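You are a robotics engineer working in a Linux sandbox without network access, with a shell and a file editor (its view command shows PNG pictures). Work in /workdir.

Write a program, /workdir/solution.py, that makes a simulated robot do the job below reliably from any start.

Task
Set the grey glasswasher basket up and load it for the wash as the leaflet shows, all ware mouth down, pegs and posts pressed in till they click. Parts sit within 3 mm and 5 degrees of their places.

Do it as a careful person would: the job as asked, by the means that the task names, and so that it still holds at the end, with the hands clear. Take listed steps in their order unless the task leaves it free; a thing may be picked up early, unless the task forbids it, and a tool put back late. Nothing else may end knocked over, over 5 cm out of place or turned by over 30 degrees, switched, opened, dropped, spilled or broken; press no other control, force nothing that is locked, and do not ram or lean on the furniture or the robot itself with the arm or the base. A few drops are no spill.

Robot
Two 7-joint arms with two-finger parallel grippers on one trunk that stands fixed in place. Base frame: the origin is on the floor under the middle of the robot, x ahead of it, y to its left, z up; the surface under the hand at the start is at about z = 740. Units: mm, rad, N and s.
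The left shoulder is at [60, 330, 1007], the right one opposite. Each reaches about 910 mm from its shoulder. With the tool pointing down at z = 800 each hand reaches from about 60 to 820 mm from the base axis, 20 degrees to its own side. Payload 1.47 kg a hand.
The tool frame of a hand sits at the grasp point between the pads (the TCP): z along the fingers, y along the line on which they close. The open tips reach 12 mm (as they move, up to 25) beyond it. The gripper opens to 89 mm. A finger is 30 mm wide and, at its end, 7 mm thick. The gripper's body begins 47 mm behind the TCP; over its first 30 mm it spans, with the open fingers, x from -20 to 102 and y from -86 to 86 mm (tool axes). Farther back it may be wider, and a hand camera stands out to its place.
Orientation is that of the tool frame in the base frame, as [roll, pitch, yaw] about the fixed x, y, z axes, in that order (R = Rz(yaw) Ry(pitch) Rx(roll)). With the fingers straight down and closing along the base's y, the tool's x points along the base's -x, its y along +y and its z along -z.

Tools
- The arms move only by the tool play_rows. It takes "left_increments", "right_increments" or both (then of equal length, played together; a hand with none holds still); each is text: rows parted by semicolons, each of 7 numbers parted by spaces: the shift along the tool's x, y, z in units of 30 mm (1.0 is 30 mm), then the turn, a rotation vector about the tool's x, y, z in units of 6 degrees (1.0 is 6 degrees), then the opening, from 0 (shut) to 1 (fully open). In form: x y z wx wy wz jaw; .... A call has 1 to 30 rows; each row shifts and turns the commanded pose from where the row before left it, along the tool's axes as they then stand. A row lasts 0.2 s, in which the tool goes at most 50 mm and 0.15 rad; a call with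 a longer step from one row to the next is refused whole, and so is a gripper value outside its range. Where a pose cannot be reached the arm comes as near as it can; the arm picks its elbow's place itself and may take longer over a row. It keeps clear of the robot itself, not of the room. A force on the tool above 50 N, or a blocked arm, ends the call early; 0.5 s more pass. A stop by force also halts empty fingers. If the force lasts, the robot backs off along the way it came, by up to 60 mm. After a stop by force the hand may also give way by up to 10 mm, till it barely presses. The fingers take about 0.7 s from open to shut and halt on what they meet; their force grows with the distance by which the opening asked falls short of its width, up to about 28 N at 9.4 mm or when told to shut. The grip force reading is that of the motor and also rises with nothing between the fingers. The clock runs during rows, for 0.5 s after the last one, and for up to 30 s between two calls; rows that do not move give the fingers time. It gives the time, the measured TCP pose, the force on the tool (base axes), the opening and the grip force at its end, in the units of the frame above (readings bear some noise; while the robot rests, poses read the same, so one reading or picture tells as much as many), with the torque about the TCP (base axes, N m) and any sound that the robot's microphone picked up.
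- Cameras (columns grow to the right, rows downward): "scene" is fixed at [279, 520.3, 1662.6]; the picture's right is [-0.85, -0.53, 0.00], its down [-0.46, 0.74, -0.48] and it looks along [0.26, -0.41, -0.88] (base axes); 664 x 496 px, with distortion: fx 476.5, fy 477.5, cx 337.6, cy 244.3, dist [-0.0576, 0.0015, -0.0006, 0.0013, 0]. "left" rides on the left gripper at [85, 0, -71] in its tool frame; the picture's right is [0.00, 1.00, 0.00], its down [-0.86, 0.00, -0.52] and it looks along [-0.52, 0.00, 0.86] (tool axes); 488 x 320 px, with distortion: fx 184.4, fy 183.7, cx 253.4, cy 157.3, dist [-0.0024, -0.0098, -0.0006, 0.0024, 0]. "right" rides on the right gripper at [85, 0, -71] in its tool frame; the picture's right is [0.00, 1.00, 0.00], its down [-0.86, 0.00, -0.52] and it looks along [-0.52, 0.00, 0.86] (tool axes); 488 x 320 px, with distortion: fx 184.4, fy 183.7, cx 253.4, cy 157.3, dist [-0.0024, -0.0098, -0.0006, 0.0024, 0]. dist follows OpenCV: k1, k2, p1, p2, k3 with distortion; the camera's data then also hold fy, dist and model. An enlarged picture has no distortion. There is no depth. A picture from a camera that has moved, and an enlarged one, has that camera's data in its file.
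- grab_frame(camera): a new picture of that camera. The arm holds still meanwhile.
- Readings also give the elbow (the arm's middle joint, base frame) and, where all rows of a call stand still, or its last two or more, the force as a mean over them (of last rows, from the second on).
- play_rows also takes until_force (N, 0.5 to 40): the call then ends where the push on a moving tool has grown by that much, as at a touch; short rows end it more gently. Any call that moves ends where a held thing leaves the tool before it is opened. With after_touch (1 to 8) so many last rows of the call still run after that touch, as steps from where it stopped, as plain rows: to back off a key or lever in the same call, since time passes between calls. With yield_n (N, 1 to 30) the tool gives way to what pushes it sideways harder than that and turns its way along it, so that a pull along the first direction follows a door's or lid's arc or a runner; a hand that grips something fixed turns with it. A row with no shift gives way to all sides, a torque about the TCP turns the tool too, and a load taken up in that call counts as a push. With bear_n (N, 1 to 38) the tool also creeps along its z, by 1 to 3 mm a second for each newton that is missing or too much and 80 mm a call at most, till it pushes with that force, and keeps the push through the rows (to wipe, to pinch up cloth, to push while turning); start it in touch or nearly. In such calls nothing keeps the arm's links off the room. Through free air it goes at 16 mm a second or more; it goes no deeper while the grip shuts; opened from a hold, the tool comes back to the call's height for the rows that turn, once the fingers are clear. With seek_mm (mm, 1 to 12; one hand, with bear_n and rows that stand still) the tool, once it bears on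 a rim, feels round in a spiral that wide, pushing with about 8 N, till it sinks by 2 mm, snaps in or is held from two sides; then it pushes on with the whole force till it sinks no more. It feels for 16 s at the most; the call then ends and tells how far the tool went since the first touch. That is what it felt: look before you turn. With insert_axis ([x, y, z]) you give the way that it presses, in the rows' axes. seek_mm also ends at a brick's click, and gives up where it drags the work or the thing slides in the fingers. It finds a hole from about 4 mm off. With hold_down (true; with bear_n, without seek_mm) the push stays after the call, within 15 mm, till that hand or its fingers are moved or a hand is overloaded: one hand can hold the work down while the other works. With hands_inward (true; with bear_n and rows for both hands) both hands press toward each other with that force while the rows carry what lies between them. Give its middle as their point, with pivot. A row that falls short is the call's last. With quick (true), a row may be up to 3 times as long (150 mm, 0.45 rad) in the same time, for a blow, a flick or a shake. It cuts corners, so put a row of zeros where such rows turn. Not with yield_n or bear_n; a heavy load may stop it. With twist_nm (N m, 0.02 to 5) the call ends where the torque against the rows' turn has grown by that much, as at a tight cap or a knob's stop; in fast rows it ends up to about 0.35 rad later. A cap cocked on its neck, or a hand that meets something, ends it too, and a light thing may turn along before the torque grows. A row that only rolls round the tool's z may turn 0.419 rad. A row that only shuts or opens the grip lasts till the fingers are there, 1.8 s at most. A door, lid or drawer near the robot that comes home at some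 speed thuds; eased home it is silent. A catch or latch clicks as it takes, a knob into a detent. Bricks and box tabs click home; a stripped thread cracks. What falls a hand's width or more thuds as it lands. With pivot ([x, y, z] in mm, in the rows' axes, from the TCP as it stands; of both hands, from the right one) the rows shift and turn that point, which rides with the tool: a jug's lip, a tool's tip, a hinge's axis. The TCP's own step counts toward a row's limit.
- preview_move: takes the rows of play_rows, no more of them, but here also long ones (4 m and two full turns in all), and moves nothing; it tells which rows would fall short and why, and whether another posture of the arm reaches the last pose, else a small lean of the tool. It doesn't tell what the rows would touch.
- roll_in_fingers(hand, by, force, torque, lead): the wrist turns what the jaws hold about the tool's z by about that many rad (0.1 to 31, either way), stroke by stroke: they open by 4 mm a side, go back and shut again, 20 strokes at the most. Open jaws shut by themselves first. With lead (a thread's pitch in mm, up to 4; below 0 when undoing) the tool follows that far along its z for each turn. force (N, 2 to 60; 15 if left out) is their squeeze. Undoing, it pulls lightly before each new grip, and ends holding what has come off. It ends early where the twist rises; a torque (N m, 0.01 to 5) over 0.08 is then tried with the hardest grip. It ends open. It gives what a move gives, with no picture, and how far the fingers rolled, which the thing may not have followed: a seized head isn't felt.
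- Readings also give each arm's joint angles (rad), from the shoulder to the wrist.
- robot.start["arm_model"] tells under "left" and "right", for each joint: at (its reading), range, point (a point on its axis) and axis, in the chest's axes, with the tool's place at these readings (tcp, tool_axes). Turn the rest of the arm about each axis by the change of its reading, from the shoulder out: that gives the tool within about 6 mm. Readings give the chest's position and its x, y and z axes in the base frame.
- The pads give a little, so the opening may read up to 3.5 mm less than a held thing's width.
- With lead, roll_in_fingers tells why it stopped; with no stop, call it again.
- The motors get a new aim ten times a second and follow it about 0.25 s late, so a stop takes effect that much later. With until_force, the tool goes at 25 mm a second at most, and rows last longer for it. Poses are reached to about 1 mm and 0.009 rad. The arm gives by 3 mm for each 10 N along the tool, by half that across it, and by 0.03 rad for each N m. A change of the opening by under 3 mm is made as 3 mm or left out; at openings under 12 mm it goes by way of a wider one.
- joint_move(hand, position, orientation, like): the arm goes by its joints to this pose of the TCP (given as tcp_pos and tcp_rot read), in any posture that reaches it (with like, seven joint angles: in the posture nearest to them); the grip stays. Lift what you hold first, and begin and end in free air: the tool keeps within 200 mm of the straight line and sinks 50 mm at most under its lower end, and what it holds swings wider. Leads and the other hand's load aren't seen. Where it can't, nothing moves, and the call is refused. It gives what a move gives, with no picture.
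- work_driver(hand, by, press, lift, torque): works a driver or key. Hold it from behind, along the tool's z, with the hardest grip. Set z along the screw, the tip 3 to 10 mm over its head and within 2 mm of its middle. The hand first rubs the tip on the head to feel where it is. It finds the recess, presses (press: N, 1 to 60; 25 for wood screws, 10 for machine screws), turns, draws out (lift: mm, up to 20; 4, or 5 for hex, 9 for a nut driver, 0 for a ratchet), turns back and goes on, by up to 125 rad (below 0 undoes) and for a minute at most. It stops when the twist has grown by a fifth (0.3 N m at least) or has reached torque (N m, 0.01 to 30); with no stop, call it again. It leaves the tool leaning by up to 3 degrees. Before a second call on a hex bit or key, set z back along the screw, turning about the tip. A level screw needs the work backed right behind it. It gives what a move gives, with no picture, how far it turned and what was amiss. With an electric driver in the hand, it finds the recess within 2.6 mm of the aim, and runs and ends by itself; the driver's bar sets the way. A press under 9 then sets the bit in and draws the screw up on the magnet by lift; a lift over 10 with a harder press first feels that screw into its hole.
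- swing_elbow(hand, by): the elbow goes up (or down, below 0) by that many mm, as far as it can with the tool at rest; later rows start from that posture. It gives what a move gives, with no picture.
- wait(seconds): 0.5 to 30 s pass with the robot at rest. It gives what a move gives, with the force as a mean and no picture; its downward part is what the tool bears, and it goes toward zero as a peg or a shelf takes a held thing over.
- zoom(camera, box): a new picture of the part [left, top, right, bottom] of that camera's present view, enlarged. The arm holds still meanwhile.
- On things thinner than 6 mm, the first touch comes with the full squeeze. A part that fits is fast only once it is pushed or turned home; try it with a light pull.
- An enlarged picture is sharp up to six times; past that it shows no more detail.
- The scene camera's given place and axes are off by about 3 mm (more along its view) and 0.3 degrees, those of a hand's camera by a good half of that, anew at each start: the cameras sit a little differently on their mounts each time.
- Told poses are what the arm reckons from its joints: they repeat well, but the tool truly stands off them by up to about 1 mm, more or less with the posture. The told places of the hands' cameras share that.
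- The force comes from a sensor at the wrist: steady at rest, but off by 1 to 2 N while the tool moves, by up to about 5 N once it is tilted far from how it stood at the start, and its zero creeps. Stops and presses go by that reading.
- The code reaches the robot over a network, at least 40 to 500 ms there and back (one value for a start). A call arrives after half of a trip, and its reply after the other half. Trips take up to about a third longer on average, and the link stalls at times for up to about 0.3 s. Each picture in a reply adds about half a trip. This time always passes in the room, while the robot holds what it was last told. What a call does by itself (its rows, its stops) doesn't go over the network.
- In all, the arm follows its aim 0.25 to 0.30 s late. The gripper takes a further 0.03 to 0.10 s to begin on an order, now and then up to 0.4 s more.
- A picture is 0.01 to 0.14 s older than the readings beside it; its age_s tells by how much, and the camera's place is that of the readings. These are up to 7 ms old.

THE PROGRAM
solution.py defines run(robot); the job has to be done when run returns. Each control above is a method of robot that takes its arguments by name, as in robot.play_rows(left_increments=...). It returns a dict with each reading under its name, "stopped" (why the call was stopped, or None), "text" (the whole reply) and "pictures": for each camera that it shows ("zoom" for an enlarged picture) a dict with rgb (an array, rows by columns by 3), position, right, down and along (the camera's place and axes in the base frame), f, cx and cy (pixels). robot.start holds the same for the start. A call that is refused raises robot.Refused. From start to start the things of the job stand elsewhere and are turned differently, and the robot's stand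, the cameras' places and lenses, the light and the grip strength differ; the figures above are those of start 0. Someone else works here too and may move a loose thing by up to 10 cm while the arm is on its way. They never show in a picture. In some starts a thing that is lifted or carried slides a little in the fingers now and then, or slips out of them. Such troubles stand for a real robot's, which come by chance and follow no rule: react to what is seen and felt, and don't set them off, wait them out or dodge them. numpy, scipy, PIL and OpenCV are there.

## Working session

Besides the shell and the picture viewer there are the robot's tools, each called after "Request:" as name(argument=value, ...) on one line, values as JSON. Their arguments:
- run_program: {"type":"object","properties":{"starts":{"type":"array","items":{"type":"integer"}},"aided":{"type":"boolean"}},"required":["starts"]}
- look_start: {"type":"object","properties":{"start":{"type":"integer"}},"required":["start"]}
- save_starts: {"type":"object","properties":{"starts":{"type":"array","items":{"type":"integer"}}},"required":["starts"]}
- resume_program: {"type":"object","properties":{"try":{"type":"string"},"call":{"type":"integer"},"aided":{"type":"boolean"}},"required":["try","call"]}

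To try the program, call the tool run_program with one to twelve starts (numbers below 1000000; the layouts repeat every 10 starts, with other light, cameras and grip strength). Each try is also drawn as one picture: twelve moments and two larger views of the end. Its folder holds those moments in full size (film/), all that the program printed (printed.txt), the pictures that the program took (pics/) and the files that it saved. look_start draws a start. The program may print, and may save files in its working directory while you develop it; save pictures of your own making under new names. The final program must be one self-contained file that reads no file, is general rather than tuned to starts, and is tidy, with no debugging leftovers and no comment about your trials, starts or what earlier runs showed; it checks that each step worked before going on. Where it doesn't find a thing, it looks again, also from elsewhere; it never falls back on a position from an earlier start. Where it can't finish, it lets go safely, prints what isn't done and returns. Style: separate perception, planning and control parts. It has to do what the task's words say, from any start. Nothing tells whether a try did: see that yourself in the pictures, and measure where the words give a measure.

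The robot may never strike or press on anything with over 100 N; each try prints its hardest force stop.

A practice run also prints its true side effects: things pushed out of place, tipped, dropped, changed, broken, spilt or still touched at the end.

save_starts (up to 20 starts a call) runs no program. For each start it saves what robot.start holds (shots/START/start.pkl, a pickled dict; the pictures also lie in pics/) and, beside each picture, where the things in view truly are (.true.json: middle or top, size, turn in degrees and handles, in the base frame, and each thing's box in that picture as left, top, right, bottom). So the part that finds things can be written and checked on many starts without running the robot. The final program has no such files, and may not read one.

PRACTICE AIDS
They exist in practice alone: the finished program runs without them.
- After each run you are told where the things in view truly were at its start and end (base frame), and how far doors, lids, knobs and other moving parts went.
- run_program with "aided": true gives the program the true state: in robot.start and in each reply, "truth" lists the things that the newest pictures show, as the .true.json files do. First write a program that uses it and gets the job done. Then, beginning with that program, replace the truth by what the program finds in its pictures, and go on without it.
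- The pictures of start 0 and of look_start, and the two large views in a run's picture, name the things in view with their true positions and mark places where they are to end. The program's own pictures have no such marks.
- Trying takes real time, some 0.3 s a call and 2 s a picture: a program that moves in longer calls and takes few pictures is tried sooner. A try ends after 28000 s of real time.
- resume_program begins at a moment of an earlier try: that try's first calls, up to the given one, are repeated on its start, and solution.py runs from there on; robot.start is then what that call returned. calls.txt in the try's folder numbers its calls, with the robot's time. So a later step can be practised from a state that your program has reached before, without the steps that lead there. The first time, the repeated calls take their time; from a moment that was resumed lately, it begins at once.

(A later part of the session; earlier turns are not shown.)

```bash
cd /workdir && cat src/40_kinematics.py; sed -n 1,250p src/50_planning.py
```

```text
# =============================================================================
# Planning: what the arms reach
# =============================================================================

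class Chain:
    """The joints of one arm, from the model that the robot tells at the start."""

    WRIST_BACK = 247.0     # from the TCP back to the level of the sixth joint
    WRIST_ASIDE = 76.0     # from the tool's axis to the sixth joint
    LONGEST = 628.0        # from the shoulder to the sixth joint, a little short of stretched
    JOINT_STIFFNESS = np.array([1500, 1500, 1000, 1000, 1000, 800, 800])    # N m to a rad
    TOOL_GIVE = np.array([0.15, 0.15, 0.3])                                 # mm to a N, along the tool's axes

    def __init__(self, start, side):
        model = start["arm_model"][side]
        chest = make_pose(start["chest position"], np.transpose(start["chest axes"]))
        self.zero = np.array(model["at"])
        self.low, self.high = np.transpose(model["range"])
        self.points = carry(chest, model["point"])
        self.axes = unit(np.array(model["axis"]) @ chest[:3, :3].T)
        self.tool = chest @ make_pose(model["tcp"], Rotation.from_matrix(np.transpose(model["tool_axes"])).as_matrix())
        self.shoulder = self.points[0]
        self.base_sense = np.sign(self.axes[0, 2])

    def forward(self, joints):
        """The tool's pose and the Jacobian, whose shifts count in units of 300 mm."""
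        pose, points, axes = np.eye(4), [], []
        for point, axis, angle in zip(self.points, self.axes, joints - self.zero):
            points.append(carry(pose, point))
            axes.append(pose[:3, :3] @ axis)
            spin = turn(axis * angle)
            pose = pose @ make_pose(point - spin @ point, spin)
        pose = pose @ self.tool
        return pose, np.vstack([np.cross(axes, pose[:3, 3] - points).T / 300, np.transpose(axes)])

    def approach(self, joints, goal, rounds, level_elbow=False):
        """Joint angles nearer to the goal, with no regard to the last joint's range."""
        for _ in range(rounds):
            pose, jacobian = self.forward(joints)
            error = np.r_[(goal[:3, 3] - pose[:3, 3]) / 300, rotvec_of(goal[:3, :3] @ pose[:3, :3].T)]
            if level_elbow:
                jacobian, error = np.vstack([jacobian, np.eye(7)[2]]), np.r_[error, -joints[2]]
            if np.abs(error).max() < 5e-4:
                return joints, True
            step = jacobian.T @ np.linalg.solve(jacobian @ jacobian.T + 2e-4 * np.eye(len(error)), error)
            joints = joints + step * min(1, 0.5 / np.abs(step).max())
            joints[:6] = np.clip(joints[:6], self.low[:6] + 0.03, self.high[:6] - 0.03)
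        return joints, False

    def posture(self, goal):
        """Elbow-up joint angles for a tool pose, or None if it is out of easy reach."""
        if self.slack(goal) < 0:
            return None
        wrist = goal[:3, 3] - self.WRIST_BACK * goal[:3, 2] - self.shoulder
        joints = np.array([self.base_sense * np.arctan2(wrist[1], wrist[0]), 0.3, 0, 1.6, 0, 1.2, 0])
        start = self.forward(joints)[0]
        for pose in blend(start, goal, 0.5, 300):
            joints, _ = self.approach(joints, pose, 2, True)
        joints, reached = self.approach(joints, goal, 15, True)
        joints[6] = (joints[6] + np.pi) % (2 * np.pi) - np.pi
        easy = abs(joints[6]) < self.high[6] - 0.35 and joints[5] > 0.2 and joints[3] < 2.65 and abs(joints[4]) < 2.2
        return joints if reached and easy else None

    def slack(self, tools):
        """Roughly by how much the arm could still stretch at these tool poses."""
        along = tools[..., :3, 2]
        way = self.shoulder - (tools[..., :3, 3] - self.WRIST_BACK * along)
        across = way - along * (way * along).sum(-1, keepdims=True)
        return self.LONGEST - np.linalg.norm(way - self.WRIST_ASIDE * unit(across), axis=-1)

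    def give(self, joints, force):
        """The shift and the turn by which the tool gives way to a force."""
        pose, jacobian = self.forward(joints)
        motion = jacobian @ (0.3 * force @ jacobian[:3] / self.JOINT_STIFFNESS)
        return 300 * motion[:3] + pose[:3, :3] @ (self.TOOL_GIVE * (force @ pose[:3, :3])), motion[3:]

    def winding(self, joints, start, goal):
        """The extra roll (none or a full turn) that keeps the last joint in range on the way."""
        for pose in blend(start, goal, 0.3, 100):
            joints, _ = self.approach(joints, pose, 3)
        pose, jacobian = self.forward(joints)
        return -2 * np.pi * np.round(joints[6] / (2 * np.pi)) * np.sign(jacobian[3:, 6] @ pose[:3, 2])


def swing_and_roll(start, goal):
    """Split the turn between two poses into a swing of the tool's z and a roll about it."""
    swing = unit(np.cross(start[:3, 2], goal[:3, 2])) * angle_between(start[:3, 2], goal[:3, 2])
    rest = (turn(swing) @ start[:3, :3]).T @ goal[:3, :3]
    return swing, np.arctan2(rest[1, 0], rest[0, 0])


def blend(start, goal, angle_step, step, extra_roll=0.0, eased=False):
    """Poses from the start (left out) to the goal, no farther apart than the steps."""
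    swing, roll = swing_and_roll(start, goal)
    roll += extra_roll
    way = goal[:3, 3] - start[:3, 3]
    length = max(np.linalg.norm(way) / step, np.hypot(np.linalg.norm(swing), roll) / angle_step, 1e-3)
    strides = np.ones(int(np.ceil(length)))
    if eased and length > 1:
        strides = np.r_[0.35, 0.7, np.ones(int(np.ceil(max(length - 2.1, 0)))), 0.7, 0.35]
    return [make_pose(start[:3, 3] + share * way, turn(share * swing) @ start[:3, :3] @ turn(share * roll * Z))
            for share in np.cumsum(strides) / strides.sum()]


# =============================================================================
# Planning: the scene, grasps, views and routes
# =============================================================================

@dataclass(eq=False)
class Place:
    """Where the leaflet wants a thing."""
    name: str
    kind: Kind
    pose: np.ndarray        # in the basket's frame
    entry: float            # how far over its seat the thing is free of the basket
    thing: Thing = None     # what has been put there, in the basket's frame
    clicked: bool = False
    tries: int = 0

    @property
    def error(self):
        """By what distance and angle the thing is off."""
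        target = Thing(self.kind, nearest_twin(Thing(self.kind, self.pose), self.thing.pose))
        return float(np.linalg.norm(target.middle - self.thing.middle)), pose_gap(target.pose, self.thing.pose)[1]


def leaflet_places():
    """The places in the order of the leaflet's steps."""
    places = [Place(f"{name} long divider", LONG_DIVIDER, make_pose((x, 0, 4), turn(Z * np.pi / 2)), 42)
              for name, x in (("far", 35), ("near", -35))]
    places += [Place(f"{name} cross divider", CROSS_DIVIDER, make_pose((0, y, 4)), 46)
               for name, y in (("left", 37), ("right", -37))]
    places += [Place(kind.name, kind, make_pose((x, y, 0)), 12) for kind, (x, y) in zip(PEGS, PEG_SOCKETS)]
    places += [Place(f"{name} {kind.name}", kind, make_pose((x, y, -BASKET_DEPTH)), 46)
               for kind, x in zip(WARE, (70, 0, -70)) for name, y in (("right", -74), ("middle", 0), ("left", 74))]
    places += [Place(f"{'far' if x > 0 else 'near'} {'left' if y > 0 else 'right'} post", POST, make_pose((x, y, 0)), 14)
               for x, y in POST_SOCKETS]
    return places


class Scene:
    """What is known of the table and the things on it."""

    def __init__(self):
        self.basket = None
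        self.holder = None
        self.fixtures = []      # solids of the leaflet and other bystanders
        self.loose = []
        self.places = leaflet_places()
        self.setbacks = []      # where a look or a grasp came to nothing: the spot, and the tool's pose if any

    @property
    def table(self):
        return self.basket.pose[2, 3] - BASKET_HEIGHT

    @property
    def placed(self):
        return [place.thing.at(self.basket.pose) for place in self.places if place.thing]

    @property
    def inside(self):
        """The space in and over the basket."""
        return Solid.box((-114, 114), (-120, 120), (-BASKET_HEIGHT, 60)).at(self.basket.pose)

    def seat(self, place):
        return self.basket.pose @ place.pose

    def missing(self, kind):
        return sum(place.kind is kind and not place.thing for place in self.places)

    def next_place(self, kind):
        return next((place for place in self.places if place.kind is kind and not place.thing), None)

    def forget(self, things):
        self.loose = [thing for thing in self.loose if thing not in things]

    def promise(self, thing):
        """How well worth while it is to go for this thing."""
        return thing.score - 0.3 * sum(np.linalg.norm(spot - thing.middle) < 25 for spot, _ in self.setbacks)

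    def variant(self, without=(), loaded=False):
        """The scene as it would be without some loose things, or with all the ware in the basket."""
        scene = copy.copy(self)
        scene.forget(without)
        scene.places = [replace(place, thing=Thing(place.kind, place.pose)) if loaded and place.kind in WARE else place
                        for place in self.places]
        return scene

    def span(self, xs, ys):
        """Ranges of x and y, given relative to the basket."""
        return np.add(xs, self.basket.pose[0, 3]), np.add(ys, self.basket.pose[1, 3])

    def solids(self, without=None):
        """Everything that a hand may run into, or that may hide something."""
        if self.basket is None:
            return []
        things = [self.basket] + [self.holder] * (self.holder is not None)
        things += [thing for thing in self.loose if thing.score > SURE]
        things += [place.thing.at(self.basket.pose) for place in self.places if place.thing and place is not without]
        top = Solid.box((0, 1500), (-1500, 1500), (self.table - 60, self.table - FLOOR_GIVE))
        return [top] + self.fixtures + [solid for thing in things if thing is not without for solid in thing.solids]


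def cheapest(options, extra_cost):
    """The least total cost among (cost, option) pairs, and its option; extra costs are never negative."""
    best = (np.inf, None)
    for cost, option in sorted(options, key=lambda pair: pair[0]):
        if cost >= best[0]:
            break
        cost += extra_cost(option)
        if cost < best[0]:
            best = (cost, option)
    return best


def shortfall(value, wanted, least):
    """No cost at the wanted value, a cost of one at the least that will do, and no way below it."""
    return np.inf if value < least else max(0.0, (wanted - value) / (wanted - least))


# --- Room for the hand -------------------------------------------------------

@lru_cache(maxsize=None)
def finger_points(opening):
    return np.vstack([solid.skin(4.5) for solid in finger_solids(opening)])


@lru_cache(maxsize=None)
def body_points(opening):
    return np.vstack([solid.skin(16) for solid in body_solids(opening) + [CAMERA_SOLID]])


def least_gap(points, solids, enough):
    """The least distance of the points from the solids, as far as it is less than enough."""
    middle, radius = bounding_ball(points)
    for solid in near_line(solids, middle, middle, radius + enough):
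        enough = min(enough, solid.distance(points).min())
    return enough


def room(tool, opening, solids, enough=20.0):
    """The gap that the hand leaves; its body counts as somewhat thicker than it is."""
    opening = round(opening)
    gap = least_gap(carry(tool, finger_points(opening)), solids, enough)
    return gap if gap < 0 else least_gap(carry(tool, body_points(opening)), solids, gap + 5) - 5


def backed(tool, distance):
    return shifted(tool, -distance * tool[:3, 2])


def reach_cost(chain, tool):
    cost = 0.6 * shortfall(chain.slack(tool), 15, 0)
    joints = chain.posture(tool) if np.isfinite(cost) else None
    if joints is None:
        return np.inf
    return cost + 0.04 * joints[6] ** 2 + 0.05 * joints[4] ** 2 + max(0.0, 0.6 - joints[5])


def lean_cost(tool):
    """Prefers a hand that points down and closes level."""
    return 1.5 * np.arccos(np.clip(-tool[2, 2], -1, 1)) ** 2 + 6 * tool[2, 1] ** 2


# --- Grasps ------------------------------------------------------------------

@dataclass(eq=False)
class Grasp:
    tool: np.ndarray        # the tool's pose in the thing's frame
    width: float
    cost: float
    play: float = 12.0      # by how much the jaws open wider

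    @property
    def opening(self):
        return min(self.width + self.play, FULL_OPENING)

    def spun(self, angle):
        return Grasp(make_pose(axes=turn(Z * angle)) @ self.tool, self.width, self.cost, self.play)


def top_grasps(kind):
    """Grasps from above, as fit for putting the thing in its place."""
    if kind.profile is None:
        half = kind.solids[0].half[0]
        return [Grasp(make_pose((along, 0, -depth), turn(X * lean * DEG) @ pointing_down(0, pitch * DEG))
                      @ make_pose((0, 0, -tip_reach(3))), 3.0,
                      (along / 70) ** 2 + (pitch / 30) ** 2 + abs(lean) / 2 + (20 - depth) / 20, 16.0)
                for along in np.linspace(20 - half, half - 20, 7) for pitch in (0, -12, 12, -24, 24)
                for lean, depth in ((0, 20), (-3, 15), (3, 15), (-6, 12), (6, 12), (-10, 10), (10, 10))]
    grasps = []
    for cover, cost in {22: ((17, 0), (13, 0.4)), 56: ((28, 0), (20, 0.4))}.get(kind.height, ((24, 0), (17, 0.5))):
        width = 2 * kind.radius_at(kind.height - cover)
        for pitch in np.array([0, -12, 12, -24, 24, -36, 36]) * DEG:
            tool = make_pose(Z * (kind.height - cover), pointing_down(0, pitch))
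            tool = tool @ make_pose((-8 * np.sin(pitch), 0, -tip_reach(width)))
            grasps += [Grasp(tool, width, cost + 2 * pitch ** 2 + extra, play) for play, extra in ((12, 0), (7, 0.5))]
    return grasps


def side_grasps(kind):
    """Grasps across a round thing that lies on its side, near its foot where that may be."""
    grasps = []
    for pitch, sense in itertools.product(np.arange(-60, 61, 15) * DEG, (1, -1)):
        axes = np.column_stack([sense * Z, sense * Y, -X]) @ turn(Y * pitch)
        for on_stem in ([False, True] if kind.stem and abs(pitch) < 20 * DEG else [False]):
            width = 2 * (kind.stem[1] if on_stem else kind.radius)
            pad = lattice(np.linspace(-14.5, 14.5, 30), [0], tip_reach(width) - np.arange(37)) @ axes.T
            for depth in {3.5, kind.radius * 0.55, min(kind.radius - 3, 14)}:
                offset = -depth - pad[:, 0].min()
                touching = pad[np.abs(pad[:, 0] + offset) < 0.8, 2]
                foot = -kind.stem[0] + 1.5 if on_stem else 0
                if on_stem:
                    shifts = [-3.5 - pad[np.abs(pad[:, 0] + offset) < kind.radius, 2].max()]
                else:
                    shifts = np.r_[7, np.arange(14, kind.height + 15, 8)] - touching.max()
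                for shift in shifts:
                    ends = np.clip([touching.min() + shift, touching.max() + shift], foot, kind.height - 4)
                    cost = 0.8 * shortfall(np.ptp(ends), min(kind.height / 3, 16), 5.5) + max(0, 6 - depth) / 5
                    cost += (0.02 * max(0, abs(ends.mean() - 0.4 * kind.height) - 12)) ** 2 + 0.15 * (sense < 0)
                    if np.isfinite(cost):
                        grasps += [Grasp(make_pose((offset, 0, shift), axes), width, cost + extra, play)
                                   for play, extra in ((13, 0), (6, 0.5))]
    return grasps


def end_grasps(kind):
    """Grasps of a peg or post by its two ends, which leave the hand free to lean."""
    if not kind.stem:
        return []
    width = kind.height + kind.stem[0]
    return [Grasp(make_pose(Z * (kind.height - width / 2), np.column_stack([-sense * Y, sense * Z, -X]))
                  @ make_pose((aside, 0, 4.5 - tip_reach(width))), width, 0.8 + extra, play)
            for aside in (0, -10, 10) for sense in (1, -1) for play, extra in ((12, 0), (6, 0.5))]


def spins(kind, step=15):
    """The turns about its own z that leave a thing looking the same."""
    return np.arange(0, 360, 180 if kind.profile is None else step) * DEG


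def nearest_twin(thing, pose):
    """Of the poses in which the thing looks the same, the one that is turned most like the given pose."""
    twins = [thing.pose @ make_pose(axes=turn(Z * spin)) for spin in spins(thing.kind)]
    twin = max(twins, key=lambda twin: np.trace(twin[:3, :3].T @ pose[:3, :3]))
    return twin if thing.kind.profile is None else twin @ make_pose(axes=turn(Z * swing_and_roll(twin, pose)[1]))


def grasp_cost(chain, tool, grasp, solids, way_in):
    """What it costs to bring the open hand in along the given way, and to close it."""
    gap = least_gap(carry(tool, finger_points(round(grasp.opening))), solids, 4)
    for pose, opening in [(tool, grasp.width)] + [(shifted(tool, share * way_in), grasp.opening)
                                                  for share in (0, 0.2, 0.5, 1)]:
        if gap < 0.8:
```

```bash
cd /workdir && sed -n 251,470p src/50_planning.py; cat src/60_control.py
```

```text
            return np.inf
        gap = room(pose, opening, solids, gap)
    if gap < 0.8 or chain.slack(shifted(tool, way_in)) < -8:
        return np.inf
    return 1.5 * shortfall(gap, 4, 0.8) + reach_cost(chain, tool)


def plan_place(chain, scene, place, grasp):
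    """The cost and the tool pose for seating a thing that is held so."""
    seat, solids = scene.seat(place), scene.solids(place)
    tools = [seat @ grasp.spun(spin).tool for spin in spins(place.kind)]
    options = [(0.6 * shortfall(chain.slack(tool), 15, 0) + 0.1 * (1 - tool[0, 0]), tool) for tool in tools]
    return cheapest([(cost, tool) for cost, tool in options if tool[2, 2] < -0.6],
                    lambda tool: grasp_cost(chain, tool, grasp, solids, Z * (place.entry + 10)))


def placing_grasps(chain, scene, place):
    """The grasps from above with which this arm can seat the thing, with that cost added."""
    grasps = []
    for grasp in sorted(top_grasps(place.kind), key=lambda grasp: grasp.cost):
        if place.kind.profile is not None and grasps and grasp.cost > min(other.cost for other in grasps) + 0.9:
            break
        grasp.cost += plan_place(chain, scene, place, grasp)[0]
        if np.isfinite(grasp.cost):
            grasps.append(grasp)
    return grasps


def takeovers(held, grasps, kind):
    """The (cost, grasp) pairs with which the other hand finds room beside the hand that holds a thing."""
    giver = [solid.at(held.tool) for opening in (held.width, held.opening) for solid in finger_solids(opening)]
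    giver += [solid.at(held.tool) for solid in body_solids(held.opening) + [CAMERA_SOLID]]
    pairs = []
    for grasp in grasps:
        for spun in (grasp.spun(spin) for spin in spins(kind, 30) + yaw_of(held.tool @ make_pose(axes=turn(Z * np.pi / 2)))):
            gap = least_gap(carry(spun.tool, finger_points(round(spun.width))), giver, 4)
            if gap > 1:
                apart = least_gap(carry(spun.tool, body_points(round(spun.opening))), giver, 30)
                pairs.append((spun.cost + shortfall(gap, 4, 1) + shortfall(apart, 30, 12), spun))
    return [(cost, grasp) for cost, grasp in pairs if np.isfinite(cost)]


HANDOVER_COST = 1.5
DETOUR_COST = 5.0


def plan_pick(chain, other_chain, scene, thing, place):
    """The cost and the grasp for picking a thing up on its way to its place.

    A thing that stands is taken from above and goes straight there. One that
    lies is taken across and handed over. Where that can't be done, it is taken
    in any way, to be laid down at a better spot.
    """
    kind, solids = thing.kind, scene.solids(thing)
    direct = placing_grasps(chain, scene, place) if thing.axis[2] > 0.7 else []
    indirect = side_grasps(kind) + end_grasps(kind) if kind.profile is not None else []
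    onward = placing_grasps(other_chain, scene, place) if indirect else []
    failed = [tool for spot, tool in scene.setbacks if tool is not None and np.linalg.norm(spot - thing.middle) < 15]
    options = []
    for grasp in direct + indirect:
        for spun in (grasp.spun(spin) for spin in spins(kind, 10)):
            tool = thing.pose @ spun.tool
            if tool[2, 2] < -0.45 and chain.slack(tool) > 0:
                cost = spun.cost + lean_cost(tool) + 0.1 * (1 - tool[0, 0]) + HANDOVER_COST * (grasp not in direct)
                cost += 2 * sum(distance < 7 and angle < 0.4 for distance, angle in (pose_gap(tool, t) for t in failed))
                options.append((cost, (spun, grasp)))
    known = {}

    def extra_cost(option):
        spun, grasp = option
        tool = thing.pose @ spun.tool
        cost = grasp_cost(chain, tool, spun, solids, -APPROACH * tool[:3, 2])
        if np.isfinite(cost) and grasp not in direct:
            if grasp not in known:
                known[grasp] = min([cost for cost, _ in takeovers(grasp, onward, kind)] + [DETOUR_COST])
            cost += known[grasp]
        return cost

    cost, option = cheapest(options, extra_cost)
    return cost, option and option[0]


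def plan_handover(giver, taker, scene, place, held):
    """The thing's pose for passing it between the hands, and the taker's grasp; None if there is no way."""
    pairs = sorted(takeovers(held, placing_grasps(taker, scene, place), place.kind), key=lambda pair: pair[0])[:24]
    solids = scene.solids()
    towards = np.sign(taker.shoulder[1])
    options = []
    for x, y, height in lattice((440, 520), (-120, 0, 120), (150, 210)):
        for lean, heading in lattice((30, 50, 70), (60, 90, 120, 150)) * DEG:
            axis = turn(Z * towards * heading) @ turn(Y * lean) @ Z
            level = make_pose((x, y, scene.table + height), axes_along(axis, Z))
            for spin in spins(place.kind, 30) - np.arctan2(*-held.tool[1::-1, 2]):
                pose = level @ make_pose(axes=turn(Z * spin))
                if (pose @ held.tool)[2, 2] < -0.3:
                    cost = height / 300 + abs(y + towards * 120) / 400 + abs(heading - 100 * DEG) / 3
                    cost += 0.3 * (lean_cost(pose @ held.tool) + 1.5 * lean ** 2)
                    options += [(cost + more, (pose, grasp)) for more, grasp in pairs]
    known = {}

    def hand_cost(chain, tool, opening):
        cost = shortfall(room(tool, opening, solids, 40), 40, 20)
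        return cost + reach_cost(chain, tool) if np.isfinite(cost) else cost

    def extra_cost(option):
        pose, grasp = option
        if id(pose) not in known:
            known[id(pose)] = hand_cost(giver, pose @ held.tool, held.opening)
        return known[id(pose)] + (hand_cost(taker, pose @ grasp.tool, grasp.opening)
                                  if np.isfinite(known[id(pose)]) else 0)

    return cheapest(options, extra_cost)[1]


def plan_lay_down(chain, scene, load, held):
    """The tool pose for laying a thing down, as it is held, on a free spot within easy reach."""
    spots = lattice(np.arange(-170, -139, 30), np.arange(-90, 91, 45), [-BASKET_HEIGHT])
    spots = list(carry(scene.basket.pose, spots))
    if scene.holder:
        spots += list(carry(scene.holder.pose, lattice(np.arange(25, 126, 25), (-25, 0, 25), [0])))
    solids = scene.solids()
    flat = abs(load.axis[2]) < 0.7
    level = unit(load.axis * (1, 1, 0)) if flat else Z * np.sign(load.axis[2])
    axes = turn(unit(np.cross(load.axis, level)) * angle_between(load.axis, level)) @ load.pose[:3, :3]
    surface = np.vstack([solid.skin(6) for solid in load.kind.solids])
    options = []
    for spot, yaw in itertools.product(spots, np.arange(0, 360, 30) * DEG):
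        pose = make_pose(spot, turn(Z * yaw) @ axes)
        points = carry(pose, surface)
        pose = shifted(pose, spot - (*points[:, :2].mean(0), points[:, 2].min()))
        cost = shortfall(least_gap(carry(pose, surface), [solid for solid in solids if solid.top > spot[2] + 3], 30), 30, 8)
        options.append((cost + (spot[2] < scene.table + 2) + 0.2 * abs(pose[1, 2]), pose @ held.tool))
    return cheapest(options, lambda tool: grasp_cost(chain, shifted(tool, 1.5 * Z), held, solids, 60 * Z))[1]


# --- Views and routes --------------------------------------------------------

SIGHT_LINE = unit([-0.42, 0, 0.9])     # in the tool frame, from the camera out over the fingertips


def plan_view(chain, tool, opening, solids, points, distance, direction_cost, screens=()):
    """A tool pose from which its camera sees the points, given the cost of each line of sight."""
    target = points.mean(0)
    sight_axes = axes_along(SIGHT_LINE)
    options = []
    for direction in -spread_directions(range(0, 76, 15), 20 * DEG):
        seen = np.ones(len(points), bool)
        for solid in screens:
            seen &= ~solid.hides(target - distance * direction, points)
        cost = direction_cost(direction) + 3 * (1 - seen.mean())
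        for yaw, farther in itertools.product(np.arange(0, 360, 30) * DEG, (1, 1.25)):
            axes = axes_along(direction, turn(Z * yaw) @ X) @ sight_axes.T
            pose = make_pose(target - farther * distance * direction - axes @ CAMERA_PLACE, axes)
            if chain.slack(pose) > 0 and pose[2, 2] < -0.1:
                turning = np.linalg.norm(rotvec_of(tool[:3, :3].T @ axes))
                options.append((cost + 0.1 * lean_cost(pose) + 0.1 * turning + 2 * (farther - 1), pose))

    def extra_cost(pose):
        cost = shortfall(room(pose, opening, solids, 45), 45, 25)
        return cost + reach_cost(chain, pose) if np.isfinite(cost) else cost

    return cheapest(options, extra_cost)[1]


def side_view(load, tool):
    """The cost of each line of sight for watching a held thing: low, and across that of the hand's own camera."""
    if load.kind.profile is None:
        return lambda direction: 3 * (0.7 - min(abs(direction @ tool[:3, 1]), 0.7)) + 0.5 * (direction[2] + 0.5) ** 2
    return lambda direction: 3 * (0.65 - min(abs(direction @ tool[:3, 1]), 0.65)) ** 2 + 3 * (direction[2] + 0.4) ** 2


def within_reach(chain, tool):
    """The pose, drawn towards the shoulder if the arm would fall short of it."""
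    inward = unit((chain.shoulder - tool[:3, 3]) * (1, 1, 0))
    return shifted(tool, inward * 1.1 * max(0.0, -4 - chain.slack(tool)))


def plan_route(chain, joints, start, goal, opening, held, solids, table):
    """Tool poses, one to a row, that lead clear of everything to the goal: up, across and down."""
    cargo = np.vstack([solid.skin(8) for solid in held.solids]) if held else finger_points(round(opening))
    extent = np.vstack([cargo, body_points(round(opening))])

    def gap(tool):
        return least_gap(carry(tool, cargo), solids, room(tool, opening, solids, 15))

    def lifted(tool, height):
        return shifted(tool, Z * max(0.0, height - carry(tool, extent)[:, 2].min()))

    def route(height, drawn_back):
        first, last = (shifted(tool, -drawn_back * tool[:3, 2] * (1, 1, 0)) for tool in (start, goal))
        corners = [start, first, lifted(first, height), lifted(last, height), last, goal]
        poses = []
        for leg, (a, b) in enumerate(zip(corners, corners[1:])):
            if leg == 2:
                poses += [lifted(pose, height) for pose in blend(a, b, 0.14, 38, extra_roll, eased=True)]
            elif pose_gap(a, b)[0] > 1:
                poses += blend(a, b, 0.14, 30, eased=True)
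        return [within_reach(chain, pose) for pose in poses[:-1]] + [goal]

    wanted = min(gap(start), gap(goal)) - 2
    extra_roll = chain.winding(joints, start, goal)
    distance, angle = pose_gap(start, goal)
    heights = [-np.inf] if distance + 60 * (angle + abs(extra_roll)) < 130 else []
    heights += [table + (CARRYING_HEIGHT if held else SAFE_HEIGHT) + 35 * k for k in range(5)]
    best = (-np.inf, None)
    for drawn_back, height in itertools.product((0, 90, 180), heights):
        poses = route(height, drawn_back)
        least = min(gap(pose) for pose in poses)
        if least > best[0]:
            best = (least, poses)
        if least >= wanted:
            break
    return best[1]


# =============================================================================
# Control: the arms
# =============================================================================

EMPTY_GRIP = 0.4
LONGEST_LEAD = 34.0     # an arm whose aim is farther ahead of it counts as blocked


class Trouble(Exception):
    """A step did not work out; the job looks again and retries."""


class Blocked(Trouble):
    """An arm could not go where it was sent."""


class Astray(Trouble):
    """A thing has slipped from the fingers or has been moved; it was last known to be here."""

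    def __init__(self, message, thing):
        super().__init__(f"the {thing.kind.name} {message}")
        self.thing = thing


def told_pose(readings, side):
    return make_pose(readings[f"{side}_tcp_pos"], Rotation.from_euler("xyz", readings[f"{side}_tcp_rot"]).as_matrix())


class Arm:
    """One arm with its gripper and camera."""

    def __init__(self, rig, side):
        self.rig, self.side = rig, side
        self.chain = Chain(rig.robot.start, side)
        self.rest = make_pose((520, np.sign(self.chain.shoulder[1]) * 470, 980), pointing_down(0))
        self.aim = self.pose            # the commanded pose, which rows add to
        self.jaw = FULL_OPENING         # the commanded opening
        self.held = None                # what it holds, posed in the tool frame
        self.gains = white_balance([rig.robot.start["pictures"][side]])
        self.mount_errors = []

    def reading(self, name):
        return np.array(self.rig.readings[f"{self.side}_{name}"], float)

    @property
    def pose(self):
        return told_pose(self.rig.readings, self.side)

    @property
    def opening(self):
        return float(self.reading("gripper_width"))

    @property
    def mount_error(self):
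        return np.median(self.mount_errors, 0) if self.mount_errors else np.zeros(3)

    @property
    def load(self):
        """The held thing where it is now."""
        return self.held.at(self.pose)

    @property
    def grasp(self):
        return Grasp(inverse(self.held.pose), self.opening + 1.5, 0.0)

    @property
    def hand_solids(self):
        return [solid.at(self.pose) for solid in finger_solids(self.opening) + body_solids(self.opening)]

    @property
    def solids(self):
        """Hand, camera and forearm, as the other arm meets them."""
        wrist, elbow = backed(self.pose, Chain.WRIST_BACK + 20)[:3, 3], self.reading("elbow")
        forearm = Solid.rod(0, 0, (0, np.linalg.norm(elbow - wrist)), 65).at(make_pose(wrist, axes_along(elbow - wrist)))
        return self.hand_solids + [CAMERA_SOLID.at(self.pose), forearm]

    def play(self, poses, **options):
        """Run through the poses, one to a row; tells whether the way was gone to its end."""
        for first in range(0, len(poses), 30):
            rows = []
            for pose in poses[first:first + 30]:
                step = inverse(self.aim) @ pose
                numbers = [*step[:3, 3] / 30, *rotvec_of(step[:3, :3]) / (6 * DEG), self.jaw / FULL_OPENING]
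                rows.append(" ".join(f"{number:.5f}" for number in numbers))
                self.aim = pose
            stopped = self.rig.call("play_rows", **{f"{self.side}_increments": ";".join(rows)}, **options)["stopped"]
            if stopped:
                self.aim = self.pose
            self.check_grip(stopped or "")
            if stopped:
                return False
        return True

    def check_grip(self, stopped=""):
        if self.held and (self.opening < EMPTY_GRIP or "left the tool" in stopped):
            load, self.held = self.load, None
            raise Astray("has slipped from the fingers", load)

    def follow(self, poses):
        """Go through poses in free air."""
        finished = self.play(poses)
        distance, angle = pose_gap(self.pose, poses[-1])
        if distance > 2 or angle > 0.02:
            self.aim = self.pose
        if not finished or distance > 8 or angle > 0.06:
            raise Blocked(f"the {self.side} hand did not get there")

    def move(self, goal, step=15.0):
        self.follow(blend(self.aim, goal, 0.08, step, eased=True))

    def settle(self, goal):
        """Go to a pose, and take up what the arm stops short by."""
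        self.move(goal)
        for _ in range(2):
            pose = self.pose
            distance, angle = pose_gap(pose, goal)
            if distance < 0.6 and angle < 0.006:
                return
            self.play([make_pose(self.aim[:3, 3] + 0.7 * (goal - pose)[:3, 3],
                                 turn(0.7 * rotvec_of(goal[:3, :3] @ pose[:3, :3].T)) @ self.aim[:3, :3])])

    def feel(self, way, force, step=2.0):
        """Creep along a way till the push has grown by so much; tells how far the tool got."""
        start, origin = self.aim, self.pose[:3, 3]
        finished = self.play(blend(start, shifted(start, way), 1, step), until_force=force)
        gone = float((self.pose[:3, 3] - origin) @ unit(way))
        if not finished:
            self.aim = shifted(start, (self.pose - start)[:3, 3] @ unit(way) * unit(way))
        return gone

    def press(self, depth, most):
        """Push straight down, harder step by step, till something clicks or has sunk by the depth.

        The aim leads the tool by what the arm gives, so the push has no sideways
        part that would drag the basket. Returns how far the tool sank.
        """
        clicks, zero, top = self.rig.clicks, self.reading("force"), self.pose[2, 3]
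        start, full = self.aim, 0
        for _ in range(12):
            force = self.reading("force") - zero
            full += force[2] > most - 2.5
            if self.rig.clicks > clicks or top - self.pose[2, 3] > depth or full >= 2:
                break
            shift, spin = self.chain.give(self.reading("joint angles"), force - Z * min(force[2] + 12, most + 1))
            share = np.clip((LONGEST_LEAD - pose_gap(self.aim, self.pose)[0]) / np.linalg.norm(shift), 0, 1)
            full += share < 0.1
            goal = make_pose(self.aim[:3, 3] + share * shift, turn(share * spin) @ self.aim[:3, :3])
            if not self.play(blend(self.aim, goal, 1, 3) + [goal]):
                break
        sunk = top - self.pose[2, 3]
        self.play(blend(self.aim, shifted(start, -Z * (sunk - 0.5)), 1, 8))
        return sunk

    def set_jaw(self, opening):
        opening = float(np.clip(opening, 0, FULL_OPENING))
        if abs(opening - self.jaw) > 0.5:
            self.jaw = opening
            self.play([self.aim])

    def change_posture(self, goal):
        """Go by the joints to a pose in free air, into the elbow-up posture."""
        self.rig.call("joint_move", hand=self.side, position=goal[:3, 3].tolist(), like=self.chain.posture(goal).tolist(),
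                      orientation=Rotation.from_matrix(goal[:3, :3]).as_euler("xyz").tolist())
        self.aim = self.pose

    def look(self, points=None, margin=10.0):
        """A view from the hand's camera: enlarged on the points, or else whole."""
        if points is None:
            picture = self.rig.call("grab_frame", camera=self.side)["pictures"][self.side]
        else:
            picture = self.rig.call("zoom", camera=self.side, box=self.frame_on(points, margin))["pictures"]["zoom"]
        return View(picture, self.gains, self.mount_error, self.hand_solids + self.rig.other(self).solids)

    def frame_on(self, points, margin):
        """The box in the hand camera's picture that holds the points."""
        start = self.rig.robot.start
        view = View(start["pictures"][self.side], mount_error=self.mount_error)
        points = carry(told_pose(start, self.side) @ inverse(self.pose), np.atleast_2d(points))
        pixels, pad = view.project(points), (margin / view.pixel_size(points))[:, None]
        low, high = np.clip((pixels - pad).min(0), 0, view.size), np.clip((pixels + pad).max(0), 0, view.size)
        size = view.size * np.clip(((high - low) / view.size).max(), 1 / 6, 0.98)
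        corner = np.clip((low + high - size) / 2, 0, view.size - size)
        return [round(float(value), 1) for value in (*corner, *(corner + size))]

    def calibrate(self):
        """Measure the camera's place once more against the open fingers."""
        if len(self.mount_errors) < 5 and self.opening > FULL_OPENING - 0.5:
            error = measure_mount(self.look(carry(self.pose, lattice((-16, 16), (-55, 55), (-10, 12))), 4), self.pose)
            if error is not None:
                self.mount_errors.append(self.mount_error + error)


class Rig:
    """The robot: its two arms and its newest readings."""

    def __init__(self, robot):
        self.robot = robot
        self.readings = dict(robot.start)
        self.clicks = 0
        self.left, self.right = Arm(self, "left"), Arm(self, "right")
        self.arms = (self.right, self.left)

    def call(self, control, **arguments):
        try:
            reply = getattr(self.robot, control)(**arguments)
        except self.robot.Refused as refusal:
            for arm in self.arms:
                arm.aim = arm.pose
            raise Blocked(f"{control} was refused: {refusal}") from refusal
        self.readings.update(reply)
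        heard = reply["text"].partition("heard:")[2]
        self.clicks += "snap" in heard or "click" in heard
        return reply

    def other(self, arm):
        return self.right if arm is self.left else self.left
```

```bash
cd /workdir && cat src/65_skills.py
```

```text
# =============================================================================
# Control: looking and moving about the table
# =============================================================================

PLAIN = 0.8     # the share of its outline that a peg or post has to show from close by
PARTS_SIDE = [(-130, 40), (-130, -180), (-130, -400), (130, -400), (170, -180), (170, 40)]
WARE_SIDE = [(60, 200), (60, 360), (-110, 360), (-110, 200)]


def from_direction(wanted, weight=2.0):
    """The cost of a line of sight that should be this one."""
    return lambda direction: weight * angle_between(direction, wanted) ** 2


def across(views, target, angle=45 * DEG):
    """The cost of a line of sight that should cross those of the given views, and come from above."""
    def cost(direction):
        crossing = sum((angle_between(direction, target - view.eye) - angle) ** 2 for view in views)
        return 4 * crossing + 0.7 * angle_between(direction, -Z) ** 2
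    return cost


def around(point, reach):
    return np.add(point[0], (-reach, reach)), np.add(point[1], (-reach, reach))


class Scout:
    """Moves the arms about the table and keeps the scene up to date."""

    def __init__(self, rig, scene):
        self.rig, self.scene = rig, scene

    def obstacles(self, arm):
        other = self.rig.other(arm)
        return self.scene.solids() + other.solids + (other.load.solids if other.held else [])

    def travel(self, arm, goal):
        solids = self.obstacles(arm) + [solid.grown(25) for solid in self.rig.other(arm).solids[-3:]]
        table = self.scene.table if self.scene.basket else TABLE_GUESS
        arm.follow(plan_route(arm.chain, arm.reading("joint angles"), arm.aim, goal, arm.opening, arm.held,
                              solids, table))

    def park(self, arm):
        if pose_gap(arm.pose, arm.rest)[0] > 5:
            self.travel(arm, arm.rest)
        if np.abs(arm.reading("joint angles")[[0, 2, 4]]).max() > 1.0 and not arm.held:
            arm.change_posture(arm.rest)

    def free_arm(self, point):
        """The empty hand that is nearer to the point."""
        return min(self.rig.arms, key=lambda arm: (bool(arm.held), np.linalg.norm(arm.chain.shoulder - point)))

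    def go_to_view(self, arm, points, distance, direction_cost, without=None):
        screens = [solid for solid in self.scene.solids(without)[1:] + self.rig.other(arm).solids
                   if solid.distance(points).min() < distance]
        pose = plan_view(arm.chain, arm.pose, arm.opening, self.obstacles(arm), points, distance, direction_cost,
                         screens)
        if pose is not None:
            self.travel(arm, pose)
        return pose is not None

    def close_views(self, points, margin, distance, without=None, count=2, arm=None):
        """Enlarged views of the points, from different sides."""
        arm = arm or self.free_arm(points.mean(0))
        self.park(self.rig.other(arm))
        arm.set_jaw(FULL_OPENING)
        views = []
        for _ in range(count):
            cost = across(views, points.mean(0)) if views else from_direction((0.3, 0, -1))
            if self.go_to_view(arm, points, distance, cost, without):
                views.append(arm.look(points, margin))
        if not views:
            raise Trouble("no view could be had")
        return views

    def sweep(self, spots):
        """Whole pictures from high over the given spots of the table."""
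        views = []
        for spot in spots:
            arm = self.free_arm(spot)
            self.park(self.rig.other(arm))
            arm.set_jaw(FULL_OPENING)
            if self.go_to_view(arm, spot[None], 340, from_direction(-Z, 4)):
                arm.calibrate()
                views.append(arm.look())
        return views

    # --- The basket ---

    def find_basket(self):
        """Find the basket with no guess but the table's height."""
        for spot in ((580, 50), (560, 250), (560, -150), (700, 50)):
            views = self.sweep([np.array([*spot, TABLE_GUESS])])
            if views:
                basket = match_marks(BASKET, views, np.add(spot[0], (-170, 170)), np.add(spot[1], (-250, 250)),
                                     TABLE_GUESS + BASKET_HEIGHT + np.arange(-24, 25, 8), np.arange(-30, 31, 2) * DEG)
                if self.measure_basket(basket, views, 0.45) and self.check_basket():
                    return
        raise Trouble("the basket is not to be seen")

    def check_basket(self):
        """Measure the basket from close by; tells whether it is about where it was thought to be."""
        basket = self.scene.basket
        return self.measure_basket(basket, self.close_views(carry(basket.pose, BASKET.marks[0][::20]), 20, 290), 0.6)

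    def measure_basket(self, basket, views, least_score):
        for reaches in ((9, 7, 5, 4), (3, 2, 1.2, 0.8)):
            load = [place.thing.at(basket.pose) for place in self.scene.places if place.thing]
            basket = fit(basket, views, LEVEL, reaches=reaches, blockers=solids_of(load + self.scene.loose))
        if basket.score > least_score:
            self.scene.basket = basket
        return basket.score > least_score

    # --- Loose things ---

    def survey(self, kinds, attempt=0):
        """Look over the table for these kinds; later attempts look farther afield and from elsewhere."""
        scene = self.scene
        own_side, other_side = (WARE_SIDE, PARTS_SIDE) if kinds[0] in WARE else (PARTS_SIDE, WARE_SIDE)
        offsets = np.add(own_side + other_side * (attempt > 0), [(0, 0), (-45, 60), (45, -60)][attempt % 3])
        views = self.sweep([scene.basket.pose[:3, 3] + (x, y, -BASKET_HEIGHT) for x, y in offsets])
        area = scene.span((-250, 340), (-560, 560) if attempt else (130, 520) if kinds[0] in WARE else (-560, 135))
        if not scene.fixtures and own_side is PARTS_SIDE:
            scene.fixtures = find_leaflet(views, *scene.span((130, 400), (-450, 350)), scene.table)
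            scene.fixtures += find_canisters(views, *scene.span((-100, 300), (-680, -460)), scene.table)
        self.note(kinds, views, *area, anyhow=attempt > 0)

    def look_round(self, thing):
        """Look for a thing near where it was last known to be."""
        scene = self.scene
        scene.forget([thing])
        spot = np.array([*thing.middle[:2], scene.table + 30])
        self.note([thing.kind], self.close_views(spot[None], 150, 300, count=3), *around(spot, 135), anyhow=True)

    def note(self, kinds, views, xs, ys, anyhow):
        """Replace what is known of these kinds in an area by what the views show."""
        scene = self.scene
        scene.forget([thing for thing in scene.loose if thing.kind in kinds
                      and xs[0] < thing.middle[0] < xs[1] and ys[0] < thing.middle[1] < ys[1]])
        for kind in kinds:
            if scene.missing(kind):
                dividers = [thing for thing in scene.loose if thing.kind in DIVIDERS]
                if kind.stem and dividers and scene.holder is None:
                    scene.holder = holder_under(dividers, views)
                scene.loose += self.search(kind, views, xs, ys, anyhow)
        for thing in scene.loose:
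            if thing.kind in kinds and thing.kind in WARE:
                thing.score = max(thing.score, support(thing, views, scene.solids(thing)[1:]))

    def search(self, kind, views, xs, ys, anyhow=False):
        """Things of a kind in an area, as they are wont to lie, or else anyhow."""
        scene, table = self.scene, self.scene.table
        if kind in DIVIDERS:
            found = find_dividers(kind, views, xs, ys, table + HOLDER_HEIGHT + DIVIDER_HEIGHT)
            return [thing for thing in found if clearance(thing.middle, [scene.inside]) > 0]
        tries = 3 + 3 * scene.missing(kind)
        others = scene.placed + [thing for thing in scene.loose if not thing.kind.stem and thing.score > SURE]
        blockers = solids_of(others + [scene.basket]) + (scene.holder.solids[1:] if scene.holder else [])
        taken = blockers + scene.fixtures
        if kind in WARE:
            found = find_round(kind, views, xs, ys, [table + TRAY_HEIGHT + kind.height / 2], Z[None], UPRIGHT, tries,
                               blockers, taken + [scene.inside])
        else:
            heights = table + np.r_[kind.radius + np.array([0, 7, 15]), [50] * (kind is POST)]
            found = find_round(kind, views, xs, ys, heights, LYING_OR_STANDING, LOOSE, tries, blockers,
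                               taken + [scene.inside])
        if anyhow:
            heights = table + np.arange(0.9 * kind.radius, 2 * kind.radius + 85, 0.6 * kind.radius)
            found += find_round(kind, views, xs, ys, heights, ANY_DIRECTION, LOOSE, tries, blockers,
                                taken + solids_of(thing for thing in found if thing.score > PLAIN))
        return without_overlaps(found)

    def inspect(self, hint):
        """Look closely at a thing; returns it as it is now, or None if it is not there, and the views."""
        scene, kind = self.scene, hint.kind
        views = self.close_views(hint.skin(25), 50 if kind.stem else 15, 200 if kind.stem else 250, hint)
        scene.forget([hint])
        if kind.stem:
            self.note_neighbours(hint, views)
        freedom = LOOSE if kind.stem else (20, 20, 4, 0.05, 0.05, 0.2)
        seen = fit(hint, views, freedom, hint.pose[:3, :3], (7, 5, 3, 2, 1.2, 0.8),
                   [solid for solid in scene.solids()[1:] if solid.distance(hint.middle) > 0])
        if kind.stem:
            seen.score *= coloured_share(seen, views, scene.solids()[1:] if hint.score < SURE else ())
        if seen.score > (PLAIN if kind.stem else SURE):
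            scene.loose.append(seen)
        rivals = [thing for thing in scene.loose if thing.kind is kind and np.linalg.norm(thing.middle - hint.middle) < 18]
        best = max(rivals, key=lambda thing: thing.score, default=None)
        scene.forget([thing for thing in rivals if thing is not best])
        return best, views

    def note_neighbours(self, hint, views):
        """Measure the holder and the small parts that the views show whole."""
        scene = self.scene

        def in_sight(thing):
            return min(view.sees(thing.corners).mean() for view in views) > 0.7

        near = [thing for thing in scene.loose if thing.kind.stem and in_sight(thing)]
        if scene.holder and clearance(hint.middle, scene.holder.solids[1:]) < 45:
            scene.holder = fit(scene.holder, views, (1.5, 1.5, 0.1, 1e-4, 1e-4, 0.005), reaches=(3, 2, 1.2, 0.8),
                               blockers=solids_of(near + [hint]))
        found = [thing for kind in PEGS + [POST] if scene.missing(kind)
                 for thing in self.search(kind, views, *around(hint.middle, 60))
                 if thing.score > PLAIN and in_sight(thing)]
        scene.forget([thing for thing in scene.loose if thing.kind.stem and (
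            thing in near and thing.score < PLAIN or clearance(thing.middle, solids_of(found)) < 0)])
        scene.loose += found

    def locate(self, kind):
        """A loose thing of this kind, seen from close by, and the views that show it."""
        scene = self.scene
        for attempt in range(4):
            for _ in range(8):
                hint = max((thing for thing in scene.loose if thing.kind is kind), key=scene.promise, default=None)
                if hint is None or scene.promise(hint) < (0.6, 0.5, 0.3, -np.inf)[attempt]:
                    break
                thing, views = self.inspect(hint)
                if thing:
                    return thing, views
                scene.setbacks.append((hint.middle, None))
                if hint.score > SURE and not kind.stem:
                    self.look_round(hint)
            if attempt < 3:
                self.survey([kind], attempt)
        raise Trouble(f"no {kind.name} is to be found")


# =============================================================================
# Control: handling things
# =============================================================================

class Handler:
    """Picks things up, passes them between the hands and seats them."""

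    def __init__(self, rig, scene, scout):
        self.rig, self.scene, self.scout = rig, scene, scout

    def take(self, arm, thing, tool, grasp):
        """Bring the open hand to a grasp, feeling its way over the last stretch, and close it."""
        arm.settle(backed(tool, 30))
        if arm.feel(30 * tool[:3, 2], 4) < 27:
            arm.move(backed(tool, APPROACH))
            raise Trouble("the fingers met something on their way in")
        arm.set_jaw(0)
        if not max(grasp.width - 5, EMPTY_GRIP) < arm.opening < grasp.width + 2.5:
            arm.set_jaw(grasp.opening)
            arm.move(backed(tool, APPROACH))
            raise Trouble(f"the {thing.kind.name} is not between the fingers")
        arm.held = thing.at(inverse(arm.pose))

    def best_pick(self, scene, thing, place):
        """The cost, the grasp and the arm for picking a thing up."""
        plans = [(*plan_pick(arm.chain, self.rig.other(arm).chain, scene, thing, place), arm) for arm in self.rig.arms]
        return min(plans, key=lambda plan: plan[0])

    def pick(self, thing, views, grasp, arm):
        scene = self.scene
        self.scout.park(self.rig.other(arm))
        arm.set_jaw(grasp.opening)
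        self.scout.travel(arm, backed(thing.pose @ grasp.tool, APPROACH))
        view, blockers = arm.look(thing.corners, 8), scene.solids(thing)[1:]
        seen = fit(thing, views + [view], (2, 2, 2, 0.03, 0.03, 0.03), reaches=(2.5, 1.5, 1), blockers=blockers)
        scene.setbacks.append((thing.middle, thing.pose @ grasp.tool))
        if support(seen, [view], blockers) < 0.45:
            raise Astray("is no longer where it was", thing)
        self.take(arm, seen, seen.pose @ grasp.tool, grasp)
        scene.setbacks.pop()
        scene.forget([thing])
        arm.feel(Z * 24, 20, 4)

    def check_load(self, arm, views):
        """Measure how the thing sits in the fingers."""
        load = find_in_hand(arm.load, arm.pose, views, self.scene.solids()[1:])
        if load is None:
            arm.check_grip()
            raise Trouble(f"the {arm.held.kind.name} can't be made out in the hand")
        arm.held = load.at(inverse(arm.pose))

    def hand_over(self, giver, pose, grasp):
        taker, kind = self.rig.other(giver), giver.held.kind
        self.scout.park(taker)
        self.scout.travel(giver, pose @ giver.grasp.tool)
        taker.set_jaw(grasp.opening)
        self.scout.travel(taker, backed(pose @ grasp.tool, APPROACH))
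        self.check_load(giver, [arm.look(giver.load.corners, 12) for arm in (giver, taker)])
        tool = nearest_twin(giver.load, pose) @ grasp.tool
        if least_gap(carry(tool, finger_points(round(grasp.width))), giver.hand_solids, 3) < 0:
            taker.move(backed(taker.aim, 30))
            raise Trouble(f"the {kind.name} has shifted in the fingers")
        self.take(taker, giver.load, tool, grasp)
        giver.held = None
        giver.set_jaw(max(giver.opening, 2 * kind.radius if kind.stem else 0) + 12)
        giver.move(backed(giver.aim, APPROACH))
        self.check_load(taker, [arm.look(taker.load.corners, 12) for arm in (giver, taker)])
        self.scout.park(giver)

    def lay_down(self, arm):
        """Put the held thing on a free spot."""
        tool = plan_lay_down(arm.chain, self.scene, arm.load, arm.grasp)
        if tool is None:
            raise Trouble("there is no free spot")
        self.scout.park(self.rig.other(arm))
        self.scout.travel(arm, shifted(tool, Z * 25))
        arm.feel(-Z * 32, 3)
        self.scene.loose.append(Thing(arm.held.kind, arm.load.pose, 1.0))
        self.let_go(arm)

    def let_go(self, arm):
        arm.held = None
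        arm.set_jaw(arm.opening + 10)
        arm.move(within_reach(arm.chain, shifted(arm.aim, Z * APPROACH)))

    def basket_views(self, lookers, points, load):
        """Views of the points, each made to agree with the basket."""
        scene = self.scene
        views = [looker.look(points, 22) for looker in lookers]
        views = [view for view in views if register(view, scene.basket, solids_of(scene.placed + load))]
        if not views:
            raise Astray("is not where it was", scene.basket)
        return views

    def line_up(self, arm, place, lookers):
        """Measure the held thing against the basket, and bring it over its seat."""
        seat = self.scene.seat(place)
        for _ in range(4):
            points = np.vstack([arm.load.corners, seat[:3, 3] + Z * place.entry / 2])
            self.check_load(arm, self.basket_views(lookers, points, [arm.load]))
            goal = nearest_twin(Thing(place.kind, seat), arm.load.pose)
            if room(goal @ arm.grasp.tool, arm.opening, self.scene.solids(place), 2) < -1:
                raise Trouble(f"the {place.kind.name} has shifted in the fingers")
            if np.abs(arm.load.at(goal @ inverse(arm.load.pose)).corners - arm.load.corners)[:, :2].max() < 0.8:
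                break
            arm.settle(shifted(goal @ arm.grasp.tool, Z * (place.entry + 8)))

    def seat(self, arm, place, tool):
        scene, watcher, kind = self.scene, self.rig.other(arm), place.kind
        self.scout.park(watcher)
        self.scout.travel(arm, shifted(tool, Z * (place.entry + 20)))
        watcher.set_jaw(FULL_OPENING)
        watching = self.scout.go_to_view(watcher, arm.load.skin(25), 200 if kind.stem else 280,
                                         side_view(arm.load, arm.pose))
        lookers = [arm, watcher] if watching else [arm]
        self.line_up(arm, place, lookers)
        clicks, left = self.rig.clicks, arm.load.pose[2, 3] - scene.seat(place)[2, 3]
        left -= arm.feel(-Z * (left + 3), 5)
        if kind.stem and left < place.entry + 2:
            left -= arm.press(left + 1.5, 30)
        elif kind in DIVIDERS and 1 < left < place.entry - 4:
            left -= arm.press(left, 16)
        if left > (place.entry - 4 if kind.stem else 4):
            arm.feel(Z * (place.entry + 10 - left), 25, 4)
            raise Trouble(f"the {place.name} did not go in")
        place.thing = arm.load.at(inverse(scene.basket.pose))
        grasp = arm.aim
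        place.clicked = bool(kind.stem) and self.rig.clicks > clicks
        self.let_go(arm)
        self.measure(place, lookers)
        if kind.stem and not place.clicked:
            self.press_home(arm, place, grasp)
            place.clicked = self.rig.clicks > clicks
            self.measure(place, lookers)

    def press_home(self, arm, place, tool):
        """Press on the top of a peg or post with the shut fingers."""
        thing = place.thing.at(self.scene.basket.pose)
        top = carry(thing.pose, Z * thing.kind.height)
        arm.set_jaw(0)
        arm.settle(make_pose(top + Z * 10 - tool[:3, 2] * tip_reach(0), tool[:3, :3]))
        arm.feel(-Z * 16, 4)
        sunk = arm.press(place.entry + 2, 39)
        place.thing.pose[2, 3] -= sunk
        arm.move(within_reach(arm.chain, shifted(arm.aim, Z * 35)))
        arm.set_jaw(50)

    def measure(self, place, lookers):
        """Measure how a thing sits in the basket."""
        scene = self.scene
        thing = place.thing.at(scene.basket.pose)
        views = self.basket_views(lookers, thing.corners, [])
        tilt = 0.004 if place.kind.stem else 0.05
        freedom = (0.2, 3, 0.5, 0.03, 0.005, 0.03) if place.kind in DIVIDERS else (5, 5, 5, tilt, tilt, 0.1)
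        seen = fit(thing, views, freedom, thing.pose[:3, :3], (6, 4, 3, 2, 1.2, 0.8), scene.solids(place)[1:])
        place.thing = seen.at(inverse(scene.basket.pose))
```

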